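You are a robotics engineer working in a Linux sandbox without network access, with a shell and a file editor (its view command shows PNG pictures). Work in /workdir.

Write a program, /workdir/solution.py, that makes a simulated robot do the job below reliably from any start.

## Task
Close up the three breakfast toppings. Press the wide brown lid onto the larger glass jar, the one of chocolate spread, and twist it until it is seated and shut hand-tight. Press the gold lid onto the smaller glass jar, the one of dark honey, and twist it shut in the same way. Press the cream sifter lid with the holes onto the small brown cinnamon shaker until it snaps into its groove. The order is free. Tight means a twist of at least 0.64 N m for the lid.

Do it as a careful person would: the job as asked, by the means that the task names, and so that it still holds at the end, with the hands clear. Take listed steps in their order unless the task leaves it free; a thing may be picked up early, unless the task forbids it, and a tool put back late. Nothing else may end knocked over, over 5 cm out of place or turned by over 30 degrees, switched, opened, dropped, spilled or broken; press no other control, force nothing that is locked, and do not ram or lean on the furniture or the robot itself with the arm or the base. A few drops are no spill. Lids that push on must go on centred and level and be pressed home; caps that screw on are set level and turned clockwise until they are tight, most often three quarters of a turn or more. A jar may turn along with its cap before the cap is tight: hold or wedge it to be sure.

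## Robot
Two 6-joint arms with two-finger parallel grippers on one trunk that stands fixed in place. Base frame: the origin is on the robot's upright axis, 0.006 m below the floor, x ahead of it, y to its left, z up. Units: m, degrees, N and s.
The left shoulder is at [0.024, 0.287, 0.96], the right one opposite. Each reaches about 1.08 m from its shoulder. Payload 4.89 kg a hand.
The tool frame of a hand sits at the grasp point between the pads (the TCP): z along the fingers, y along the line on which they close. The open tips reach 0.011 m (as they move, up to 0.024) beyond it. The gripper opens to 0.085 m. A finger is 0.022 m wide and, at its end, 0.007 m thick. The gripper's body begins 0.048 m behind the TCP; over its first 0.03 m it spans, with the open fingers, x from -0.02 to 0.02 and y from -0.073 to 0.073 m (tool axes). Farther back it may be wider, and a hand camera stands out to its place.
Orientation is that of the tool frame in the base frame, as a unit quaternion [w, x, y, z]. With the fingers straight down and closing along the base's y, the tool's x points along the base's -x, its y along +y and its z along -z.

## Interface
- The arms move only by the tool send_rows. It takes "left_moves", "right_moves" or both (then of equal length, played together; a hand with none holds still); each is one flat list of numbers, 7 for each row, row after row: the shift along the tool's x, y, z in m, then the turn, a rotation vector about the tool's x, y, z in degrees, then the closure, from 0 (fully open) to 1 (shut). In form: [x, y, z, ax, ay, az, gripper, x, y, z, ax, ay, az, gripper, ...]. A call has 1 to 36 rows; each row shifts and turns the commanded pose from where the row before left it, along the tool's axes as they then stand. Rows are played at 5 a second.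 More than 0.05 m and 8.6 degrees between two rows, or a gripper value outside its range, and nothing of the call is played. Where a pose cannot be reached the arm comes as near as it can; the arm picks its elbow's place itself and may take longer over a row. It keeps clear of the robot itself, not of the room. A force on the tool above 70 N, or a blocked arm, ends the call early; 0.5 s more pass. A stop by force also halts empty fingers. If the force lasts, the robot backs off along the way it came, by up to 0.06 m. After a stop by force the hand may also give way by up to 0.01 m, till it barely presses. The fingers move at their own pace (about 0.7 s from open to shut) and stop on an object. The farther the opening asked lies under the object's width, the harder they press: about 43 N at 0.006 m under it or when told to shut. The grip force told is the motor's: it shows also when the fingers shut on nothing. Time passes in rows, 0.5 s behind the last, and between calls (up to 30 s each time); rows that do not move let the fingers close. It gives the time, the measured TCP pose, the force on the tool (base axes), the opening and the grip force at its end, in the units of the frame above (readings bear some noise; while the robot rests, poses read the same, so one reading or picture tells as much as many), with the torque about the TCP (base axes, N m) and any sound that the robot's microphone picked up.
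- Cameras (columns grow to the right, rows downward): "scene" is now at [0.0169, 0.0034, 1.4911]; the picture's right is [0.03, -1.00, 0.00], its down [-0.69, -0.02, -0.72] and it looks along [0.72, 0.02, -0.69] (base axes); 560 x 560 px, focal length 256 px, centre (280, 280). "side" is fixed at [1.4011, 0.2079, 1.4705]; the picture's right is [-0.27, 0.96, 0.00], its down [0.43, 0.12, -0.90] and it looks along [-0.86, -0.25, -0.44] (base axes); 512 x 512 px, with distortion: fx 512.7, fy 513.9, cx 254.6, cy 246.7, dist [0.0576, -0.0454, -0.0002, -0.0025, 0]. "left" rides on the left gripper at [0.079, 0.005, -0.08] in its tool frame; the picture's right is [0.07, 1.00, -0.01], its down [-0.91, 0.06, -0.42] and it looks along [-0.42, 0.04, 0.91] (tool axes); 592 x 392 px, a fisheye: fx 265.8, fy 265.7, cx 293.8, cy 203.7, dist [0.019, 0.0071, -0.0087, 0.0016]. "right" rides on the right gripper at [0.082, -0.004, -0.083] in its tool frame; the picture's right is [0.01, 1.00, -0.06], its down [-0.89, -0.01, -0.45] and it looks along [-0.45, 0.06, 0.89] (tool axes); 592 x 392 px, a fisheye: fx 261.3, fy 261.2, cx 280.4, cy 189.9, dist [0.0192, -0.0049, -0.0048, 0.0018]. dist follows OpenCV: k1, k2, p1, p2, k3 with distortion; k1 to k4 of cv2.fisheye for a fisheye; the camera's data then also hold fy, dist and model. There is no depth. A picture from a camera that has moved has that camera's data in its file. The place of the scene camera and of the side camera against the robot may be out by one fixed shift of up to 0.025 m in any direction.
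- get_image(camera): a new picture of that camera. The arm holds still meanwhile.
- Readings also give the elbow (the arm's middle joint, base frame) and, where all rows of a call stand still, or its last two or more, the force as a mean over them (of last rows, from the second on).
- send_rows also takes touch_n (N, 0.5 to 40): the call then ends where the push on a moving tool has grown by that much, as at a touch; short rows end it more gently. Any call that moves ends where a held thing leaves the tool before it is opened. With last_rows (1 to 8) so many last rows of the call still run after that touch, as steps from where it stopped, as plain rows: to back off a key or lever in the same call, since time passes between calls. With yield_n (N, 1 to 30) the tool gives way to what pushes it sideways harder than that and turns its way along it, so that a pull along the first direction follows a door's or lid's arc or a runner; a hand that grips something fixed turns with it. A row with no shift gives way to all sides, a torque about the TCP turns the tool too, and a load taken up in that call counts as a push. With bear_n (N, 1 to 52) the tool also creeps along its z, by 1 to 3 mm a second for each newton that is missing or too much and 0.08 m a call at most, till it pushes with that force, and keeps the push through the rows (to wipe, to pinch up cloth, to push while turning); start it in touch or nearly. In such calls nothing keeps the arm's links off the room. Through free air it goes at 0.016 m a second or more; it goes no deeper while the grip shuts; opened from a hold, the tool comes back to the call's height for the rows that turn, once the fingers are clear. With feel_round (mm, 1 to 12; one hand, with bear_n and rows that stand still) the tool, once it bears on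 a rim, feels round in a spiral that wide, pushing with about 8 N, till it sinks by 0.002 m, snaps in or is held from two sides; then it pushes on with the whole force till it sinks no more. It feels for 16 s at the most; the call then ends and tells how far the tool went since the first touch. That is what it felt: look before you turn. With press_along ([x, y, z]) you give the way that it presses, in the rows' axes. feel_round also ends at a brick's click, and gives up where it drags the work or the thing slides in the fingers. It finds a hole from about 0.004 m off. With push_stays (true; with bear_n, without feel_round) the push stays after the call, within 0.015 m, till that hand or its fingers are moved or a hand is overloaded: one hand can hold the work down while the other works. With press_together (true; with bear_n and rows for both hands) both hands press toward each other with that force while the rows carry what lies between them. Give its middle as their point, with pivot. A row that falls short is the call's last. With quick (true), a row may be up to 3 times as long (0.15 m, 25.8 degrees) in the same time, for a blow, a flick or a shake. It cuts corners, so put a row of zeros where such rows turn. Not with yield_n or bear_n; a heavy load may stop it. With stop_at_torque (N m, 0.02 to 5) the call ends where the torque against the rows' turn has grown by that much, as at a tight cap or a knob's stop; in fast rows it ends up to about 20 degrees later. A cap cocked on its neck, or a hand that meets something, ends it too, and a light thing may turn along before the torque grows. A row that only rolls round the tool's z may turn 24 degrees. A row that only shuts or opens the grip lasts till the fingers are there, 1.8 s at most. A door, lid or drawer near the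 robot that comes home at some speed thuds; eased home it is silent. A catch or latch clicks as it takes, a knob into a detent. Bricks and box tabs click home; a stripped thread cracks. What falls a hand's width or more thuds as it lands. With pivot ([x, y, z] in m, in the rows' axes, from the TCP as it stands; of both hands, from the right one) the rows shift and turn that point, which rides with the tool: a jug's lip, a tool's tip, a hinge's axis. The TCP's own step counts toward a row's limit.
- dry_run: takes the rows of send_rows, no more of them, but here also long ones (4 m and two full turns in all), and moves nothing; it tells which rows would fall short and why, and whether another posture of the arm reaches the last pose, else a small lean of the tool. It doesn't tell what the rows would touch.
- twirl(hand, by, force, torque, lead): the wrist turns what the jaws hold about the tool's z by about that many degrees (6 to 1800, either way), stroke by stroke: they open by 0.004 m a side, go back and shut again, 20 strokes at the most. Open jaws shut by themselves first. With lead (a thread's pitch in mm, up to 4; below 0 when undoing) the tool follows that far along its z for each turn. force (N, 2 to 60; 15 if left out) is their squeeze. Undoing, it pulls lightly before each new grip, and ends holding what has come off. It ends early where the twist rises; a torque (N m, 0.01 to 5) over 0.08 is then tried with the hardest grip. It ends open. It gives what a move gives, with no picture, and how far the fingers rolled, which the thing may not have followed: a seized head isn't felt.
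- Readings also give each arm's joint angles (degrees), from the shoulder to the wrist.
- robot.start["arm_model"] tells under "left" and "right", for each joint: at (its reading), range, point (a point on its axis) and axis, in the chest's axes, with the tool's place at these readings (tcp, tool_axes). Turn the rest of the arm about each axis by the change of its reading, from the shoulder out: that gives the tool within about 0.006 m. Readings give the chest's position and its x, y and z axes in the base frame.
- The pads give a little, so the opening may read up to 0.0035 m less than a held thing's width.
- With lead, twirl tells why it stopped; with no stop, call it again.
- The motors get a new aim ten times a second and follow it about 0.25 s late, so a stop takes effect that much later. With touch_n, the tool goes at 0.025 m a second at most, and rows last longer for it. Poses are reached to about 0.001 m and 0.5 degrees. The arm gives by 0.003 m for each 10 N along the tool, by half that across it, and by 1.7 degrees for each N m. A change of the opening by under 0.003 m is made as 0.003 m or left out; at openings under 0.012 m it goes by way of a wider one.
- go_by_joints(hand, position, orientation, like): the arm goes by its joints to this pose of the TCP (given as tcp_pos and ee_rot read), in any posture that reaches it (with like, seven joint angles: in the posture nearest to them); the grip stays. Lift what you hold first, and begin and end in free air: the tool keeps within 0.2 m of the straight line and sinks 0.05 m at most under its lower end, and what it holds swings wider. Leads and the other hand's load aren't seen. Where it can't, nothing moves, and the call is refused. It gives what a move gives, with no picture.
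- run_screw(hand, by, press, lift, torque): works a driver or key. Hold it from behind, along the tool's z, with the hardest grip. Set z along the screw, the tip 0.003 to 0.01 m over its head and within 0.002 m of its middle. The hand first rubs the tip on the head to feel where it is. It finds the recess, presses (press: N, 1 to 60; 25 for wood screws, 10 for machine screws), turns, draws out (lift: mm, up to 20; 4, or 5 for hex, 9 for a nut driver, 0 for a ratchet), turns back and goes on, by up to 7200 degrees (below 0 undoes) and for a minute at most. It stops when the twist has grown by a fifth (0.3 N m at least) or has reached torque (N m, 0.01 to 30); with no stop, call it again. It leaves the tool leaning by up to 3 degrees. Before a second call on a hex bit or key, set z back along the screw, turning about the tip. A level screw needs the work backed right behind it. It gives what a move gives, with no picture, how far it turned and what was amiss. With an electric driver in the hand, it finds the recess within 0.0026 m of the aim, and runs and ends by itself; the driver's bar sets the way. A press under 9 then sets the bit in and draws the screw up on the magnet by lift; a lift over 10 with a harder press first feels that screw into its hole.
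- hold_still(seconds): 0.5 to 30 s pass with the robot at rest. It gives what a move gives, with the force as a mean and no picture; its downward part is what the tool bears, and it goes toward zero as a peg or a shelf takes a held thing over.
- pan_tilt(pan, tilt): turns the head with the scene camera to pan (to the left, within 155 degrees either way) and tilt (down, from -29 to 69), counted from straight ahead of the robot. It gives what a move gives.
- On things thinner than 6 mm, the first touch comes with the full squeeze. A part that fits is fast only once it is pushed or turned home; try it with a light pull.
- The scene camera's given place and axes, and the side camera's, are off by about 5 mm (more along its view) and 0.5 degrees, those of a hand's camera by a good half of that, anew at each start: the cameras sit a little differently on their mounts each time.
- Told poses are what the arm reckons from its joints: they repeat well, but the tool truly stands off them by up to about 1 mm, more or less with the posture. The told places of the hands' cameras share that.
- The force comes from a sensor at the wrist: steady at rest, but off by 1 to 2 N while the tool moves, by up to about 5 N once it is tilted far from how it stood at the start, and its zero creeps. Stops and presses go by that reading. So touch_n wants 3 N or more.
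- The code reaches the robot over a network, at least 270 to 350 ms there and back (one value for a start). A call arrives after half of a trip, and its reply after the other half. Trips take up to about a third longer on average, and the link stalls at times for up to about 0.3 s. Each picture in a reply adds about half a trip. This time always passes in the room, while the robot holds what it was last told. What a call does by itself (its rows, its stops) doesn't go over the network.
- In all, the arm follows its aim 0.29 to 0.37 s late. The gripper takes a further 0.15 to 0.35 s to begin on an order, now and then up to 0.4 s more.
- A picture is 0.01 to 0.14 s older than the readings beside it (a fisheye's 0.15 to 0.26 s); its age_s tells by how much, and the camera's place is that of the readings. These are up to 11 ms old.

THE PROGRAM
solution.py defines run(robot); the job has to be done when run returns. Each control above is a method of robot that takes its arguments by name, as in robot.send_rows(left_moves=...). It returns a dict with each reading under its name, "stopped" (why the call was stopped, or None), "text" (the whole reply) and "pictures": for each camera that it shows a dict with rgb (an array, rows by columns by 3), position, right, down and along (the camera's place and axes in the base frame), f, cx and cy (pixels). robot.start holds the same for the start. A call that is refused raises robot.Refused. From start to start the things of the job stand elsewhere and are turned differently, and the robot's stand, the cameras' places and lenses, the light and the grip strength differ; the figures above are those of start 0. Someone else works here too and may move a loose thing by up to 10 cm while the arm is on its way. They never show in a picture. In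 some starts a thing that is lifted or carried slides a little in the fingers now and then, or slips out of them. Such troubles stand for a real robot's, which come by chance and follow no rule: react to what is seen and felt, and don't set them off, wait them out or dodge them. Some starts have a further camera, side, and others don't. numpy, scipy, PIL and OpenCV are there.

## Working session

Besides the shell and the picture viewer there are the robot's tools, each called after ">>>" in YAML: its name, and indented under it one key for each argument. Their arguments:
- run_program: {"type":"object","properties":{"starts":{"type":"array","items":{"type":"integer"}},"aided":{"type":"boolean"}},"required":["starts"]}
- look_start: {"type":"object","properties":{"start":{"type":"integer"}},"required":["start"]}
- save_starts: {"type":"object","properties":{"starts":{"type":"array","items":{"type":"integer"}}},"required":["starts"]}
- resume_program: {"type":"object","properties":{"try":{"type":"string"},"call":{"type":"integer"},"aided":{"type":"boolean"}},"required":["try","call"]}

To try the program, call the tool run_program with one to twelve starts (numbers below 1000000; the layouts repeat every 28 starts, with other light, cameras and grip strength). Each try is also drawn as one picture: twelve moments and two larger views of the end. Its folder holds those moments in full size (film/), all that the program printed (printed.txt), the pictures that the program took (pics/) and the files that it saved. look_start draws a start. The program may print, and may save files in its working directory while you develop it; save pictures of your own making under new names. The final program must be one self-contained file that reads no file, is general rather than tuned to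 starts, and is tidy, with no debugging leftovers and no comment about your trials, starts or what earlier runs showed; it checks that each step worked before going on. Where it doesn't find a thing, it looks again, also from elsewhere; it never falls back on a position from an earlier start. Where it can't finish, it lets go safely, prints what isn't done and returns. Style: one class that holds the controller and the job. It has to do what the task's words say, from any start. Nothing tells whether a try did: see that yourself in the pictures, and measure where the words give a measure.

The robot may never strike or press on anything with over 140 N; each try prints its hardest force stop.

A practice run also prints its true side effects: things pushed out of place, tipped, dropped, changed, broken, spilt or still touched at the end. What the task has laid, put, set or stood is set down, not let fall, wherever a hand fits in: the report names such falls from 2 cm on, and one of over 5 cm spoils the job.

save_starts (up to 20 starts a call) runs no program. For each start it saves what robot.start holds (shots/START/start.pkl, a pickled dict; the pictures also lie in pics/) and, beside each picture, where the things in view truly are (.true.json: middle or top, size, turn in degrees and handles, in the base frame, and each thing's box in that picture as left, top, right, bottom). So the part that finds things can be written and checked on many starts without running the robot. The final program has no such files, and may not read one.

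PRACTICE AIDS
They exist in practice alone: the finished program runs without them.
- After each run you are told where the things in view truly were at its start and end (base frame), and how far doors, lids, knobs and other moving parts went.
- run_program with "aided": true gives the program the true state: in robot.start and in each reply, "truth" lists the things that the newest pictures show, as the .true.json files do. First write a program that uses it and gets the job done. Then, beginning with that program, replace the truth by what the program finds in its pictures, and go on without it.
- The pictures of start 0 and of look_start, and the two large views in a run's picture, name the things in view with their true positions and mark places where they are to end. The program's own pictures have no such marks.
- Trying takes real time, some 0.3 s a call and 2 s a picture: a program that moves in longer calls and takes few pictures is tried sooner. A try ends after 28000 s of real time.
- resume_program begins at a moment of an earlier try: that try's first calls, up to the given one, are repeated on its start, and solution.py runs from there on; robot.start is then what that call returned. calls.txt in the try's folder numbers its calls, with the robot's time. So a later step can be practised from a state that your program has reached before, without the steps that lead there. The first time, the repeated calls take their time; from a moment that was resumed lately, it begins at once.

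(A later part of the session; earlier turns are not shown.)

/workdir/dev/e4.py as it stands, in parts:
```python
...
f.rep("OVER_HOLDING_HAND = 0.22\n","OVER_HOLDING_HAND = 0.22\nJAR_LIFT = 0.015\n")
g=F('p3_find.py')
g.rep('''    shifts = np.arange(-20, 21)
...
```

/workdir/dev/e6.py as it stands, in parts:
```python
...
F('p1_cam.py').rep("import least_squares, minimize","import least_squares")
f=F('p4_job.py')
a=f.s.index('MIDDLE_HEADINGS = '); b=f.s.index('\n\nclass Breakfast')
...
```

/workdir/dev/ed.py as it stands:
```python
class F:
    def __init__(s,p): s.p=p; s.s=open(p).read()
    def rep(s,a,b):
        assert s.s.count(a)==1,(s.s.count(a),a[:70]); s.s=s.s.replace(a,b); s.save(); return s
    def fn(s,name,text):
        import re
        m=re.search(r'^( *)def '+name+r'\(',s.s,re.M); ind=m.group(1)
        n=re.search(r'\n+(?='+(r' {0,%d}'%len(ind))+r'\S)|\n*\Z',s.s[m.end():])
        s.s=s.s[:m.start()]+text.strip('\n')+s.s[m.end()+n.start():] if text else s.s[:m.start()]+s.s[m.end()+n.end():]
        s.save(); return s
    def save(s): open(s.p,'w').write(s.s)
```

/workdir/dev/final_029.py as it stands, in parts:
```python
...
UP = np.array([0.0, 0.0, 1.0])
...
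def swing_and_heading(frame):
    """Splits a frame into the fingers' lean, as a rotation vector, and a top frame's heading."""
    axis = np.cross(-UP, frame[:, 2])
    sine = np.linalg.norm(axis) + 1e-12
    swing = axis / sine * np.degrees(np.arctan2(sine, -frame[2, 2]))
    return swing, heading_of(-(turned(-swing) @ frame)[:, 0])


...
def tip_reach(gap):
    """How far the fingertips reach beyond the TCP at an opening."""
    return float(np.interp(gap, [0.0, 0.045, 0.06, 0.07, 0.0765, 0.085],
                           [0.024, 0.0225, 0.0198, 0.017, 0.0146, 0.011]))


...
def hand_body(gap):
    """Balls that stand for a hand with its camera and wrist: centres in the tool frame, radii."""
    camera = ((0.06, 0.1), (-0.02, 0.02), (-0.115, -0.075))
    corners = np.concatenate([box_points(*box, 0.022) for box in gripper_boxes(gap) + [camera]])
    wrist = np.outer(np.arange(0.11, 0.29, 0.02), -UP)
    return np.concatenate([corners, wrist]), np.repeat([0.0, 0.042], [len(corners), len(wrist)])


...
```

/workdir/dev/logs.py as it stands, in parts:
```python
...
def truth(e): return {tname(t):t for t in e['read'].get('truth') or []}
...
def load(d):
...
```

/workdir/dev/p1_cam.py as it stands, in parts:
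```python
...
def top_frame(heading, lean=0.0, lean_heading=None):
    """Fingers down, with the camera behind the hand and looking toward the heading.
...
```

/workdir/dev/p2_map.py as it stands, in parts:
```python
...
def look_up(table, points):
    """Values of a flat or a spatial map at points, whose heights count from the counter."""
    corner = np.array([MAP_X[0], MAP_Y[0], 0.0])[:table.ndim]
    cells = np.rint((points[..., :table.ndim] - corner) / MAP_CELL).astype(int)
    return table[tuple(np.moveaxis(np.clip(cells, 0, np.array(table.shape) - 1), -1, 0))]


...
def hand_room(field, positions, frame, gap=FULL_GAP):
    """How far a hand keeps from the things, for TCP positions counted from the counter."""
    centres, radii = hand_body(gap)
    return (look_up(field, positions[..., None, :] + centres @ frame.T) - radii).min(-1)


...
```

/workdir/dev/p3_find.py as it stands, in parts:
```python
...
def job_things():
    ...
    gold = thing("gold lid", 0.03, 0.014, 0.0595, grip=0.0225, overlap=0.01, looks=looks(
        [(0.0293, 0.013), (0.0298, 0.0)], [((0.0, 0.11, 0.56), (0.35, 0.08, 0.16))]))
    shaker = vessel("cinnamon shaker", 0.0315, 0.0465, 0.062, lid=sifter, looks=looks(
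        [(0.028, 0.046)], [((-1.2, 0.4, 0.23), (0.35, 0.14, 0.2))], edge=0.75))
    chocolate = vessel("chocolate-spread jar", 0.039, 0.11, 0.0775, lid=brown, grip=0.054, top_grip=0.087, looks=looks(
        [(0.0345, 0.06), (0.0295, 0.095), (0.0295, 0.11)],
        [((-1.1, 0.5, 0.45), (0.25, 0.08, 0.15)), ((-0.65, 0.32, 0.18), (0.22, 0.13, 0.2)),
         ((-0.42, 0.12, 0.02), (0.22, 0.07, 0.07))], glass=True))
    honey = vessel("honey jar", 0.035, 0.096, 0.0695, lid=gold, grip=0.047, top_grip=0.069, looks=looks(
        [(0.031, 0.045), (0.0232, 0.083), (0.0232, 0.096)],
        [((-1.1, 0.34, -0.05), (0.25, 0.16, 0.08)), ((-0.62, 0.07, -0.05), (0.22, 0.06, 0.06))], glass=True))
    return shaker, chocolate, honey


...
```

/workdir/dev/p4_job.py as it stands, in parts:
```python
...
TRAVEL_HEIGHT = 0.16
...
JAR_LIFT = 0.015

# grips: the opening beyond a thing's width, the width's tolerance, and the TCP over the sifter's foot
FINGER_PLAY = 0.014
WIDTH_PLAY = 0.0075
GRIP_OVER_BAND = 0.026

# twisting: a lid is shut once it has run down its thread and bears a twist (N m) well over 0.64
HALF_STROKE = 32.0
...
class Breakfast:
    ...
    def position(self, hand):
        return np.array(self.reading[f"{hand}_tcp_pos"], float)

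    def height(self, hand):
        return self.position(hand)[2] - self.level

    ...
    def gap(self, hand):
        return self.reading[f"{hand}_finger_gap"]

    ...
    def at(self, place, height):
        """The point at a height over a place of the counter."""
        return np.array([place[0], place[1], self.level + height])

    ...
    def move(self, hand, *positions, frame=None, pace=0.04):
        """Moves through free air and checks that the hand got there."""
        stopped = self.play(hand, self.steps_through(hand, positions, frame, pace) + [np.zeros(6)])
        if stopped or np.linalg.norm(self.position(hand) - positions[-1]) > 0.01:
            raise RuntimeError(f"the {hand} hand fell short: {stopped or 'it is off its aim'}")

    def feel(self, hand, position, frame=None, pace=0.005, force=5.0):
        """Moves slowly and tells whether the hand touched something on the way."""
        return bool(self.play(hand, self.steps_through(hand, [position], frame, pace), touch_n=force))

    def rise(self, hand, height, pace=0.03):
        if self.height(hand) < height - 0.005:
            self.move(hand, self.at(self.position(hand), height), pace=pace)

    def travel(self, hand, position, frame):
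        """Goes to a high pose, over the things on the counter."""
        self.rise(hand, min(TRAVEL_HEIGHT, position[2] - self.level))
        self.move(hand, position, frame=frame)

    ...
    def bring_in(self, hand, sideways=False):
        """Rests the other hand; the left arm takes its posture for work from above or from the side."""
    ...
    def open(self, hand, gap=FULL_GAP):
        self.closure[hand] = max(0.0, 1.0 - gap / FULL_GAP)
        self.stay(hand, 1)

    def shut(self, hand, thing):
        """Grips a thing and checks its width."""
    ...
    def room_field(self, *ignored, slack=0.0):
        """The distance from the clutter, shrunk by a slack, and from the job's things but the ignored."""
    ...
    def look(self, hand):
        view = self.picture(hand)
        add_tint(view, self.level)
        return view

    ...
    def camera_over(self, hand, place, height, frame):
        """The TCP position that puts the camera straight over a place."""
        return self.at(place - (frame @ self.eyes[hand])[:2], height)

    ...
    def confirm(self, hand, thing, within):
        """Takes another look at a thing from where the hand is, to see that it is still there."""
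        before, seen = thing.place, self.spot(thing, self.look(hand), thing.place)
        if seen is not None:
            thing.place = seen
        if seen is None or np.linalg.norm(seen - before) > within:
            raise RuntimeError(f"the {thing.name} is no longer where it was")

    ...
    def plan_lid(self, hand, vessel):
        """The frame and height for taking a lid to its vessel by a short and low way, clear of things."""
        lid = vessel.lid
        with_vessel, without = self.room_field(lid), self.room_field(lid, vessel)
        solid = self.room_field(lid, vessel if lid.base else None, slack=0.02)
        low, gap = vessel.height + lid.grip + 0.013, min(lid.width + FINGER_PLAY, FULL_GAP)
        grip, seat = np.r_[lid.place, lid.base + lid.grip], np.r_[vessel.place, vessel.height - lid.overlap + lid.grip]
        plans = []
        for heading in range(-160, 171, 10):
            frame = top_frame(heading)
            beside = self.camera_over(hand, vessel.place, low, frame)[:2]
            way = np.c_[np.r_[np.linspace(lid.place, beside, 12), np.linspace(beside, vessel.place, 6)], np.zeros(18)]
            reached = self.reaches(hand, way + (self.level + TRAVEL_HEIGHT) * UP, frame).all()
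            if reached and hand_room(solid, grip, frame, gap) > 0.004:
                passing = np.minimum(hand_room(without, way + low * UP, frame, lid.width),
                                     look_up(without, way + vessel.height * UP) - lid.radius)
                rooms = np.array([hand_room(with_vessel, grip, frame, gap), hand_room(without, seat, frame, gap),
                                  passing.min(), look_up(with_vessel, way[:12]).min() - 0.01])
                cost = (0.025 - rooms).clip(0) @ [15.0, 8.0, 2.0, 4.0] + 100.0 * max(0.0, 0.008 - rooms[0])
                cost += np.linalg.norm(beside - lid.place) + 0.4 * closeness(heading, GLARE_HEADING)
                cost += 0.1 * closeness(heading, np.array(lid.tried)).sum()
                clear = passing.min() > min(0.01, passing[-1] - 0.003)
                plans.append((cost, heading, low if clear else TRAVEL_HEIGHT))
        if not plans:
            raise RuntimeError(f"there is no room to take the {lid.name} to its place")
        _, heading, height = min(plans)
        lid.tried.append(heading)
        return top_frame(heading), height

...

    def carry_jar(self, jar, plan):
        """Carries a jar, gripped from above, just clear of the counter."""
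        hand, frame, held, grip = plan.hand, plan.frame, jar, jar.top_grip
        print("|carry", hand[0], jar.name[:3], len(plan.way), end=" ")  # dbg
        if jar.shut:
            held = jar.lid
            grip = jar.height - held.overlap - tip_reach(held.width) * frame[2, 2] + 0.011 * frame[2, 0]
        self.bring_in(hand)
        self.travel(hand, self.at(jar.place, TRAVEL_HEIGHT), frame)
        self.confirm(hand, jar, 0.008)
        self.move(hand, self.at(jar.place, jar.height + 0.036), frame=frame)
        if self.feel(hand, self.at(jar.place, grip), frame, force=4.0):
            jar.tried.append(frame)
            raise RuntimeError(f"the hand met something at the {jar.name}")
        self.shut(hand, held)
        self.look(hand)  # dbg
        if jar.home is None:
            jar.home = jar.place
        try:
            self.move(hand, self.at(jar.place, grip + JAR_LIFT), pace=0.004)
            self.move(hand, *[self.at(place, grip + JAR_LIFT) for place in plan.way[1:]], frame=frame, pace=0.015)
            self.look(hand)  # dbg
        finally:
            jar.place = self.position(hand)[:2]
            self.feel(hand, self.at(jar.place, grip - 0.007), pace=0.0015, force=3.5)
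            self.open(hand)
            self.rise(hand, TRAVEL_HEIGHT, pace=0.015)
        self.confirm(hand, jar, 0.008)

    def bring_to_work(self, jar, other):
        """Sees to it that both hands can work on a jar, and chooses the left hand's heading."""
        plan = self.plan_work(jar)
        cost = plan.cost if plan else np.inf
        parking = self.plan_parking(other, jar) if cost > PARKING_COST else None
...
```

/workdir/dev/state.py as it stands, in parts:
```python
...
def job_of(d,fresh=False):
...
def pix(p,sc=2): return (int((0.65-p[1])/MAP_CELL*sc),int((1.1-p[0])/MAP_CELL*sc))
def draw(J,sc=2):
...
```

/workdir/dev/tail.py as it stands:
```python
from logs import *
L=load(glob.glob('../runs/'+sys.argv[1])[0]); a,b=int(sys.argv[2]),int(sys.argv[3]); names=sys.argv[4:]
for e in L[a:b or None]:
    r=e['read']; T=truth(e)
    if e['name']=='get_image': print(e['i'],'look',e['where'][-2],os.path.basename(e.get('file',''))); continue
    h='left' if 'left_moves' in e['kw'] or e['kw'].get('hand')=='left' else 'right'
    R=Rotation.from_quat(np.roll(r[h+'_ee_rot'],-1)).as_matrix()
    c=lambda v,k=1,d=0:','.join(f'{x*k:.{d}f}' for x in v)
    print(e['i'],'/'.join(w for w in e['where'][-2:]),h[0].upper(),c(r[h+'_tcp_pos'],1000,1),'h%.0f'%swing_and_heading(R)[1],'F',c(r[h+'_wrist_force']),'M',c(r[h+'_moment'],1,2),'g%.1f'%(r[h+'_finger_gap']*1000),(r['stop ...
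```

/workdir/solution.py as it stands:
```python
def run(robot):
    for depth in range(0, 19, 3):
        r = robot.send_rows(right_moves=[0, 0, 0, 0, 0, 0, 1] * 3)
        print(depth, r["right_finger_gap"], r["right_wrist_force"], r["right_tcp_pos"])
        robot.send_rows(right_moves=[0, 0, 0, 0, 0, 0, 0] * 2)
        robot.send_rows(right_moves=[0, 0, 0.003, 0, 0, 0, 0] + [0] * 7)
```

>>> resume_program:
  try: "025_start67"
  call: 177

```text
start 67: the program ran to its end; ended at 436 s after 21 calls; force stops 0; side effects: none; picture: runs/030_start67/film.png
truly, at the start (base frame, m): cinnamon shaker middle [0.427, 0.257, 0.925], turned -12.0 degrees; choc spread jar middle [0.853, 0.052, 0.957], turned -172.0 degrees; honey jar middle [0.801, -0.054, 0.95], turned -103.0 degrees; sifter lid middle [0.482, 0.36, 0.91], turned 6.0 degrees; breakfast bowl middle [0.494, 0.11, 0.936], turned 25.0 degrees; half-cup measure middle [0.62, 0.347, 0.918], turned -138.0 degrees; small plastic cup middle [0.657, 0.255, 0.92], turned 7.0 degrees; lid middle [0.66, -0.195, 0.912], turned 11.0 degrees; eggshell middle [0.548, 0.44, 0.915], turned 41.0 degrees; spoon middle [0.574, -0.064, 0.91], turned -23.0 degrees; glass measuring jug middle [0.452, 0.519, 0.949], turned -25.0 degrees; quarter-cup measure middle [0.676, 0.2, 0.914], turned -165.0 degrees; eggshell middle [0.595, 0.48, 0.924], turned 5.0 degrees; canister lid middle [0.656, 0.588, 1.037], turned 47.0 degrees; lid middle [0.775, -0.179, 0.909], turned 5.0 degrees; blue-rimmed ramekin middle [0.782, 0.41, 0.933], turned 37.0 degrees
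truly, at the end (base frame, m): cinnamon shaker middle [0.427, 0.257, 0.925], turned -12.0 degrees; choc spread jar middle [0.853, 0.052, 0.957], turned -172.0 degrees; honey jar middle [0.732, -0.034, 0.95], turned -103.0 degrees; lid middle [0.732, -0.034, 0.995], turned 95.0 degrees; spoon middle [0.574, -0.064, 0.91], turned -23.0 degrees; lid middle [0.66, -0.195, 0.912], turned 11.0 degrees; pantry cupboard drawer middle [0.668, 0.053, 0.77], slid to 0.0 (shut 0.0, open 0.445); quarter-cup measure middle [0.676, 0.2, 0.914], turned -165.0 degrees; canister lid middle [0.656, 0.588, 1.037], turned 47.0 degrees; eggshell middle [0.548, 0.44, 0.915], turned 41.0 degrees; breakfast bowl middle [0.494, 0.11, 0.936], turned 25.0 degrees; glass measuring jug middle [0.452, 0.519, 0.949], turned -25.0 degrees; half-cup measure middle [0.62, 0.347, 0.918], turned -138.0 degrees; eggshell middle [0.595, 0.48, 0.924], turned 5.0 degrees; small plastic cup middle [0.657, 0.255, 0.92], turned 7.0 degrees; sifter lid middle [0.427, 0.257, 0.952], turned 6.0 degrees
truly, parts that move: kitchen scale tare button slides from 0 (shut) to 2 (open) mm: -0 at the start, -0 to -0 on the way, -0 at the end; pantry cupboard drawer slides from 0 (shut) to 445 (open) mm: 0 at the start, 0 to 0 on the way, 0 at the end; top utensil unit drawer slides from 0 (shut) to 445 (open) mm: 0 at the start, 0 to 0 on the way, 0 at the end
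0 0.0585 [-2.4, 0.2, 1.8] [0.7309, -0.0351, 1.0117]
3 0.0585 [-2.0, 1.0, 1.2] [0.7328, -0.0352, 1.0089]
6 0.0585 [-2.5, 0.7, 1.4] [0.7345, -0.0359, 1.0071]
9 0.0585 [-2.0, 0.6, 1.2] [0.7366, -0.0355, 1.004]
12 0.0581 [-3.1, 0.5, 3.8] [0.7381, -0.0354, 1.0023]
15 0.0581 [-1.8, 0.8, 3.9] [0.7395, -0.0361, 0.9996]
18 0.0581 [-2.1, 0.8, 1.1] [0.7412, -0.0357, 0.9966]
```

```bash
cd /workdir/dev && cp final_029.py ../solution.py && cat > e7.py <<'EOF'
from ed import F
f=F('p4_job.py')
f.fn('carry_jar','''
    def carry_jar(self, jar, plan):
        """Carries a jar just clear of the counter, gripped from above: by its lid if that is shut."""
        hand, frame, held, grip = plan.hand, plan.frame, jar, jar.top_grip * UP
        print("|carry", hand[0], jar.name[:3], len(plan.way), end=" ")  # dbg
        if jar.shut:
            held = jar.lid
            lower_edge = jar.height - held.overlap
            grip = (lower_edge - tip_reach(held.width) * frame[2, 2] + 0.011 * frame[2, 0]) * UP
            grip += TIPS_PAST_LID * frame[:, 2]
        self.bring_in(hand)
        self.travel(hand, self.at(jar.place, TRAVEL_HEIGHT), frame)
        self.confirm(hand, jar, 0.008)
        self.move(hand, self.at(jar.place, jar.height + 0.036), frame=frame)
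        if self.feel(hand, self.at(jar.place, 0.0) + grip, frame, force=4.0):
            jar.tried.append(frame)
            raise RuntimeError(f"the hand met something at the {jar.name}")
        self.shut(hand, held)
        print("g%.1f" % (1000 * self.gap(hand)), end=" ")  # dbg
        if jar.home is None:
            jar.home = jar.place
        try:
            self.move(hand, self.at(jar.place, JAR_LIFT) + grip, pace=0.004)
            self.move(hand, *[self.at(place, JAR_LIFT) + grip for place in plan.way[1:]], frame=frame, pace=0.015)
            self.look(hand)  # dbg
        finally:
            jar.place = (self.position(hand) - grip)[:2]
            self.feel(hand, self.at(jar.place, -0.007) + grip, pace=0.0015, force=3.5)
            print("g%.1f" % (1000 * self.gap(hand)), "z%.0f" % (1000 * (self.height(hand) - grip[2])), end=" ")  # dbg
            self.open(hand)
            self.rise(hand, TRAVEL_HEIGHT, pace=0.015)
        self.confirm(hand, jar, 0.008)
''')
f.rep('''# grips: the opening beyond a thing's width, the width's tolerance, and the TCP over the sifter's foot
''','''# grips: the opening beyond a thing's width, the width's tolerance, the TCP over the sifter's foot,
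# and how far the fingertips reach past the lid by which a jar is carried
''')
f.rep("GRIP_OVER_BAND = 0.026\n","GRIP_OVER_BAND = 0.026\nTIPS_PAST_LID = 0.008\n")
F('p3_find.py').rep("top_grip=0.069","top_grip=0.066")
EOF
python e7.py
cat > t23.py <<'EOF'
from state import *
JUG={0:(.502,.475),1:(.604,.402),2:(.48,.477),3:(.533,.419),4:(.547,.368),5:(.593,.453),6:(.517,.382),7:(.461,.447),8:(.385,.478),9:(.541,.45),10:(.497,.536),11:(.452,.519),12:(.475,.516),13:(.564,.488),14:(.579,.425),15:(.555,.441),16:(.491,.383),17:(.407,.462),18:(.553,.378),19:(.536,.374),20:(.44,.478),21:(.588,.44),22:(.502,.43),23:(.565,.489),24:(.473,.487),25:(.56,.432),26:(.428,.524),27:(.635,.44)}
def one(d):
    try: J=job_of(d)
    except IndexError: return None
    n=int(d.split('start')[1]); v=J.shaker; fr,ht=J.plan_lid('left',v); c,r=hand_body(0.0785)
    b=J.camera_over('left',v.place,0,fr)[:2]
    P=np.r_[[np.r_[v.lid.place,v.lid.grip]],np.c_[np.linspace(v.lid.place,b,8),np.full(8,ht)],[np.r_[v.place,0.06]]][:,None]+c@fr.T
    a=np.linalg.norm(P[...,:2]-JUG[n%28],axis=-1)-0.05; o=P[...,2]-0.094
    cl=(np.hypot(a.clip(0),o.clip(0))+np.maximum(a,o).clip(max=0)-r).min()
    if n==22:
        im=draw(J,4); cv2.circle(im,pix(JUG[22],4),40,(255,0,255),1); cv2.imwrite('/tmp/a.png',im[250:,:600])
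    return '%d:h%.0f%s/%.0f'%(n%28,swing_and_heading(fr)[1],'^'*(ht==.16),1000*cl)
if __name__=='__main__':
    from multiprocessing import Pool
    cv2.setNumThreads(1)
    with Pool(2) as P: print(*[x for x in P.map(one,sorted(glob.glob('../runs/02[0-6]_*')),1) if x])
EOF
OMP_NUM_THREADS=1 python t23.py
```

```text
0:h120/66 10:h60/21 12:h80/46 13:h130/38 3:h50/56 5:h60/61 12:h80/46 13:h130/38 12:h80/46 8:h120/29 20:h70/11 21:h60/108 22:h40/5 25:h110/72 26:h70/50 27:h70/61 23:h70/34 24:h120/38 18:h-30^/107 19:h40/17 13:h130/38 21:h60/108 23:h60/30 24:h130/23 11:h60/61 12:h80/46 13:h120/49 18:h-0^/99 19:h50/31 23:h70/34 24:h120/38 26:h70/46 1:h60/108 2:h20/62 4:h60/29 6:h40/11 7:h40/24 9:h50/31 14:h40/64 15:h50/52 16:h110/26 17:h100/22 20:h70/11 27:h70/59
```

View /tmp/a.png

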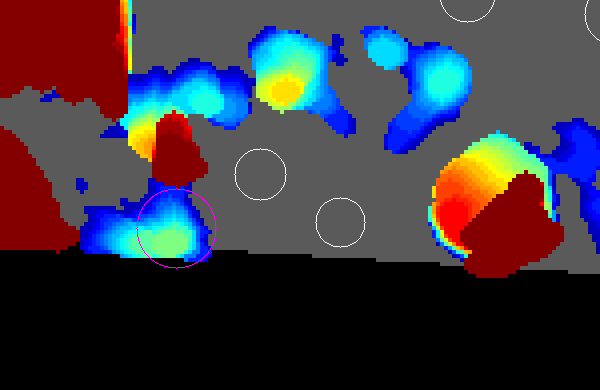

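```bash
cd /workdir/dev && cat > e8.py <<'EOF'
from ed import F
f=F('p4_job.py')
f.rep('''                                  passing.min(), look_up(with_vessel, way[:12]).min() - 0.01])
                cost = (0.025 - rooms).clip(0) @ [15.0, 8.0, 2.0, 4.0] + 100.0 * max(0.0, 0.008 - rooms[0])''','''                                  passing.min(), look_up(with_vessel, way[:12]).min() - 0.01,
                                  hand_room(footprints, grip, frame, gap)])
                cost = (0.025 - rooms).clip(0) @ [15.0, 8.0, 2.0, 4.0, 6.0] + 100.0 * max(0.0, 0.008 - rooms[0])''')
f.rep('''        solid = self.room_field(lid, vessel if lid.base else None, slack=0.02)
''','''        solid = self.room_field(lid, vessel if lid.base else None, slack=0.02)
        footprints = without[..., 0]  # glass stands higher than it is mapped
''')
EOF
python e8.py; OMP_NUM_THREADS=1 python t23.py;  OMP_NUM_THREADS=1 python t21.py is '025_*' '021_*t8' '022_*22' '020_*t3' '026_*63' | cut -c1-230
```

```text
0:h120/66 10:h60/21 12:h80/46 13:h130/38 3:h50/56 5:h60/61 12:h80/46 13:h130/38 12:h80/46 8:h120/29 20:h70/11 21:h60/108 22:h40/5 25:h90/89 26:h70/50 27:h70/61 23:h70/34 24:h120/38 18:h-0/99 19:h40/17 13:h130/38 21:h60/108 23:h60/30 24:h130/23 11:h60/61 12:h80/46 13:h120/49 18:h10^/101 19:h50/31 23:h60/34 24:h110/38 26:h60/34 1:h60/108 2:h10/63 4:h60/29 6:h40/11 7:h40/24 9:h50/31 14:h40/64 15:h50/52 16:h100/26 17:h100/22 20:h70/11 27:h70/59
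020/3 h50 |h - h-10 |c - h10 7s
021/8 h120 |c r35/125:0.31(n16,a35,j41) h160 back r35/125:0.20(n16,a37,j34) |h r35/160:0.28(n22,a38,j36) h20 back r35/160:0.26(n22,a37,j27) 15s
022/22 h40 |c r35/160:0.11(n8,a46,j56) h120 back r35/160:0.08(n8,a46,j76) |h park(inf) r35/145:0.89(n21,a35,j46) r35/145:0.33(n25,a28,j46) h120 back r35/145:0.26(n25,a30,j63) back r35/145:0.21(n21,a35,j66) 27s
025/67 h60 |h r45/175:0.23(n7,a21,j50) h-40 back r35/175:0.13(n7,a17,j59) |c r45/145:0.38(n15,a25,j36) h150 back r45/145:0.25(n15,a25,j36) 21s
025/68 h80 |c r35/160:0.06(n5,a98,j100) h130 back r35/160:0.04(n5,a98,j100) |h l20/125:0.54(n22,a37,j36) h-70 back l20/125:0.55(n22,a39,j28) 20s
025/69 h120 |c r35/160:0.05(n4,a101,j100) h170 back r35/160:0.04(n4,a101,j100) |h l20/125:0.71(n27,a26,j21) h-70 back l20/125:0.77(n27,a26,j26) 20s
025/74 h10^ |c r35/125:0.52(n20,a32,j4) h150 back r35/125:0.46(n19,a32,j10) |h r35/160:0.05(n4,a40,j100) h-160 back r35/160:0.03(n4,a43,j100) 23s
025/75 h50 |c r35/160:0.20(n8,a43,j21) h-30^ back r35/160:0.10(n8,a43,j22) |h park(0.68) r35/145:0.67(n13,a39,j21) r35/175:0.11(n3,a34,j100) h160 back r35/175:0.04(n3,a34,j100) back r35/145:0.22(n13,a41,j17) 36s
025/79 h60 |c - h130 |h park(1.32) r35/160:1.14(n11,a63,j41) l35/145:0.65(n29,a25,j11) h-70 back l35/145:0.75(n29,a25,j15) back r35/160:0.14(n11,a106,j100) 25s
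025/80 h110 |c - h160 |h l20/125:0.95(n30,a28,j11) h20^ back l20/125:0.97(n30,a28,j11) 19s
025/82 h60 |c - h170 |h park(1.06) r35/175:0.69(n17,a40,j39) r35/160:0.15(n12,a42,j70) h-80 back r35/160:0.13(n12,a41,j75) back r35/175:0.19(n17,a41,j59) 31s
026/63 h40 |c - h-30 |h park(inf) r35/160:0.83(n8,a67,j35) r35/175:0.40(n28,a11,j20) h170^ back r35/175:0.39(n28,a11,j20) back r35/160:0.09(n8,a71,j49) 28s
```

```bash
cd /workdir/dev && python - <<'EOF'
from t23 import *
J=job_of('../runs/022_start22'); v=J.shaker; c,r=hand_body(0.0785); W=J.room_field(v.lid); g=np.r_[v.lid.place,v.lid.grip]
for h in range(-160,171,10):
    fr=top_frame(h); P=g+c@fr.T
    a=np.linalg.norm(P[...,:2]-JUG[22],axis=-1)-0.05; o=P[...,2]-0.094
    cl=(np.hypot(a.clip(0),o.clip(0))+np.maximum(a,o).clip(max=0)-r)
    print('%d:%.0f/%.0f'%(h,1000*cl.min(),1000*hand_room(W,g,fr,0.0785)),end=' ')
print(); print(open('../runs/022_start22/printed.txt').read()[:160])
L=load('../runs/022_start22'); I=[e['i'] for e in L if 'pick_lid' in e['where']]
os.system('python tail.py 022_start22 %d %d'%(I[0],I[0]+5))
print([t['size'] for e in load('../runs/027_start0')[:1] for n,t in truth(e).items() if 'jug' in n])
EOF
```

```text
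44 travel/move L 569.8,324.3,1071.0 h40 F 0,0,0 M 0.00,0.02,-0.01 g79.1   
45 look look 059_left.png
46 pick_lid/feel L 570.0,325.7,971.4 h40 F 0,0,0 M -0.06,0.00,-0.01 g79.1 stopped in row 23 (left hand):  
47 open/stay R 518.2,-499.0,1150.3 h60 F 0,0,0 M -0.02,0.03,-0.01 g85.3   
48 open/stay L 570.2,325.8,971.8 h40 F -0,-0,0 M 0.01,-0.08,0.00 g85.3   
-160:4/-5 -150:6/14 -140:5/10 -130:4/-10 -120:7/-16 -110:15/-30 -100:16/-30 -90:-1/-28 -80:-1/-21 -70:-1/-7 -60:-1/10 -50:-1/7 -40:-1/7 -30:-1/5 -20:5/-10 -10:21/-7 0:11/-7 10:5/-10 20:4/-5 30:6/14 40:5/18 50:4/10 60:7/10 70:15/11 80:25/10 90:37/10 100:40/7 110:40/7 120:40/10 130:40/7 140:40/5 150:40/-10 160:32/-10 170:21/-10 
Setback: the hand met something beside the sifter lid.
|picked sif 40 0.9 |d 3.4 |f 25.0 |f 40.0 |f 52.0 |end 5.1 |carry cho 8 |picked bro 120 0.6 |d 13.0 |pres
[[0.134, 0.088, 0.094]]
```

```bash
cd /workdir/dev && md5sum ../solution.py final_029.py && cat e8.py && grep -n "footprints" p*.py && cat build.py && wc -l p*.py ../solution.py
```

```text
e41be77d565ab9b225be36a7ba4ac9b7  ../solution.py
e41be77d565ab9b225be36a7ba4ac9b7  final_029.py
from ed import F
f=F('p4_job.py')
f.rep('''                                  passing.min(), look_up(with_vessel, way[:12]).min() - 0.01])
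                cost = (0.025 - rooms).clip(0) @ [15.0, 8.0, 2.0, 4.0] + 100.0 * max(0.0, 0.008 - rooms[0])''','''                                  passing.min(), look_up(with_vessel, way[:12]).min() - 0.01,
                                  hand_room(footprints, grip, frame, gap)])
                cost = (0.025 - rooms).clip(0) @ [15.0, 8.0, 2.0, 4.0, 6.0] + 100.0 * max(0.0, 0.008 - rooms[0])''')
f.rep('''        solid = self.room_field(lid, vessel if lid.base else None, slack=0.02)
''','''        solid = self.room_field(lid, vessel if lid.base else None, slack=0.02)
        footprints = without[..., 0]  # glass stands higher than it is mapped
''')
p4_job.py:432:        footprints = without[..., 0]  # glass stands higher than it is mapped
p4_job.py:446:                                  hand_room(footprints, grip, frame, gap)])
import sys,re
mode=sys.argv[1] if len(sys.argv)>1 else 'dev'
out=[]
for p in ('p1_cam','p2_map','p3_find','p4_job'):
    for l in open(f'/workdir/dev/{p}.py'):
        if l.rstrip().endswith('# dev') or (mode=='final' and l.rstrip().endswith('# dbg')): continue
        out.append(l)
if mode!='final': out.append(open('/workdir/dev/p9_log.py').read())
if len(sys.argv)>2: out.append(open(sys.argv[2]).read())
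open('/workdir/solution.py','w').write(''.join(out))
compile(''.join(out),'s','exec'); print(len(''.join(out).split('\n')),'lines')
   261 p1_cam.py
   146 p2_map.py
   155 p3_find.py
   154 p3_old.py
   877 p4_job.py
    29 p9_log.py
     5 pics.py
    28 prof.py
  1413 ../solution.py
  3068 total
```

```bash
cd /workdir/dev && cat ed.py
```

```text
class F:
    def __init__(s,p): s.p=p; s.s=open(p).read()
    def rep(s,a,b):
        assert s.s.count(a)==1,(s.s.count(a),a[:70]); s.s=s.s.replace(a,b); s.save(); return s
    def fn(s,name,text):
        import re
        m=re.search(r'^( *)def '+name+r'\(',s.s,re.M); ind=m.group(1)
        n=re.search(r'\n+(?='+(r' {0,%d}'%len(ind))+r'\S)|\n*\Z',s.s[m.end():])
        s.s=s.s[:m.start()]+text.strip('\n')+s.s[m.end()+n.start():] if text else s.s[:m.start()]+s.s[m.end()+n.end():]
        s.save(); return s
    def save(s): open(s.p,'w').write(s.s)
```

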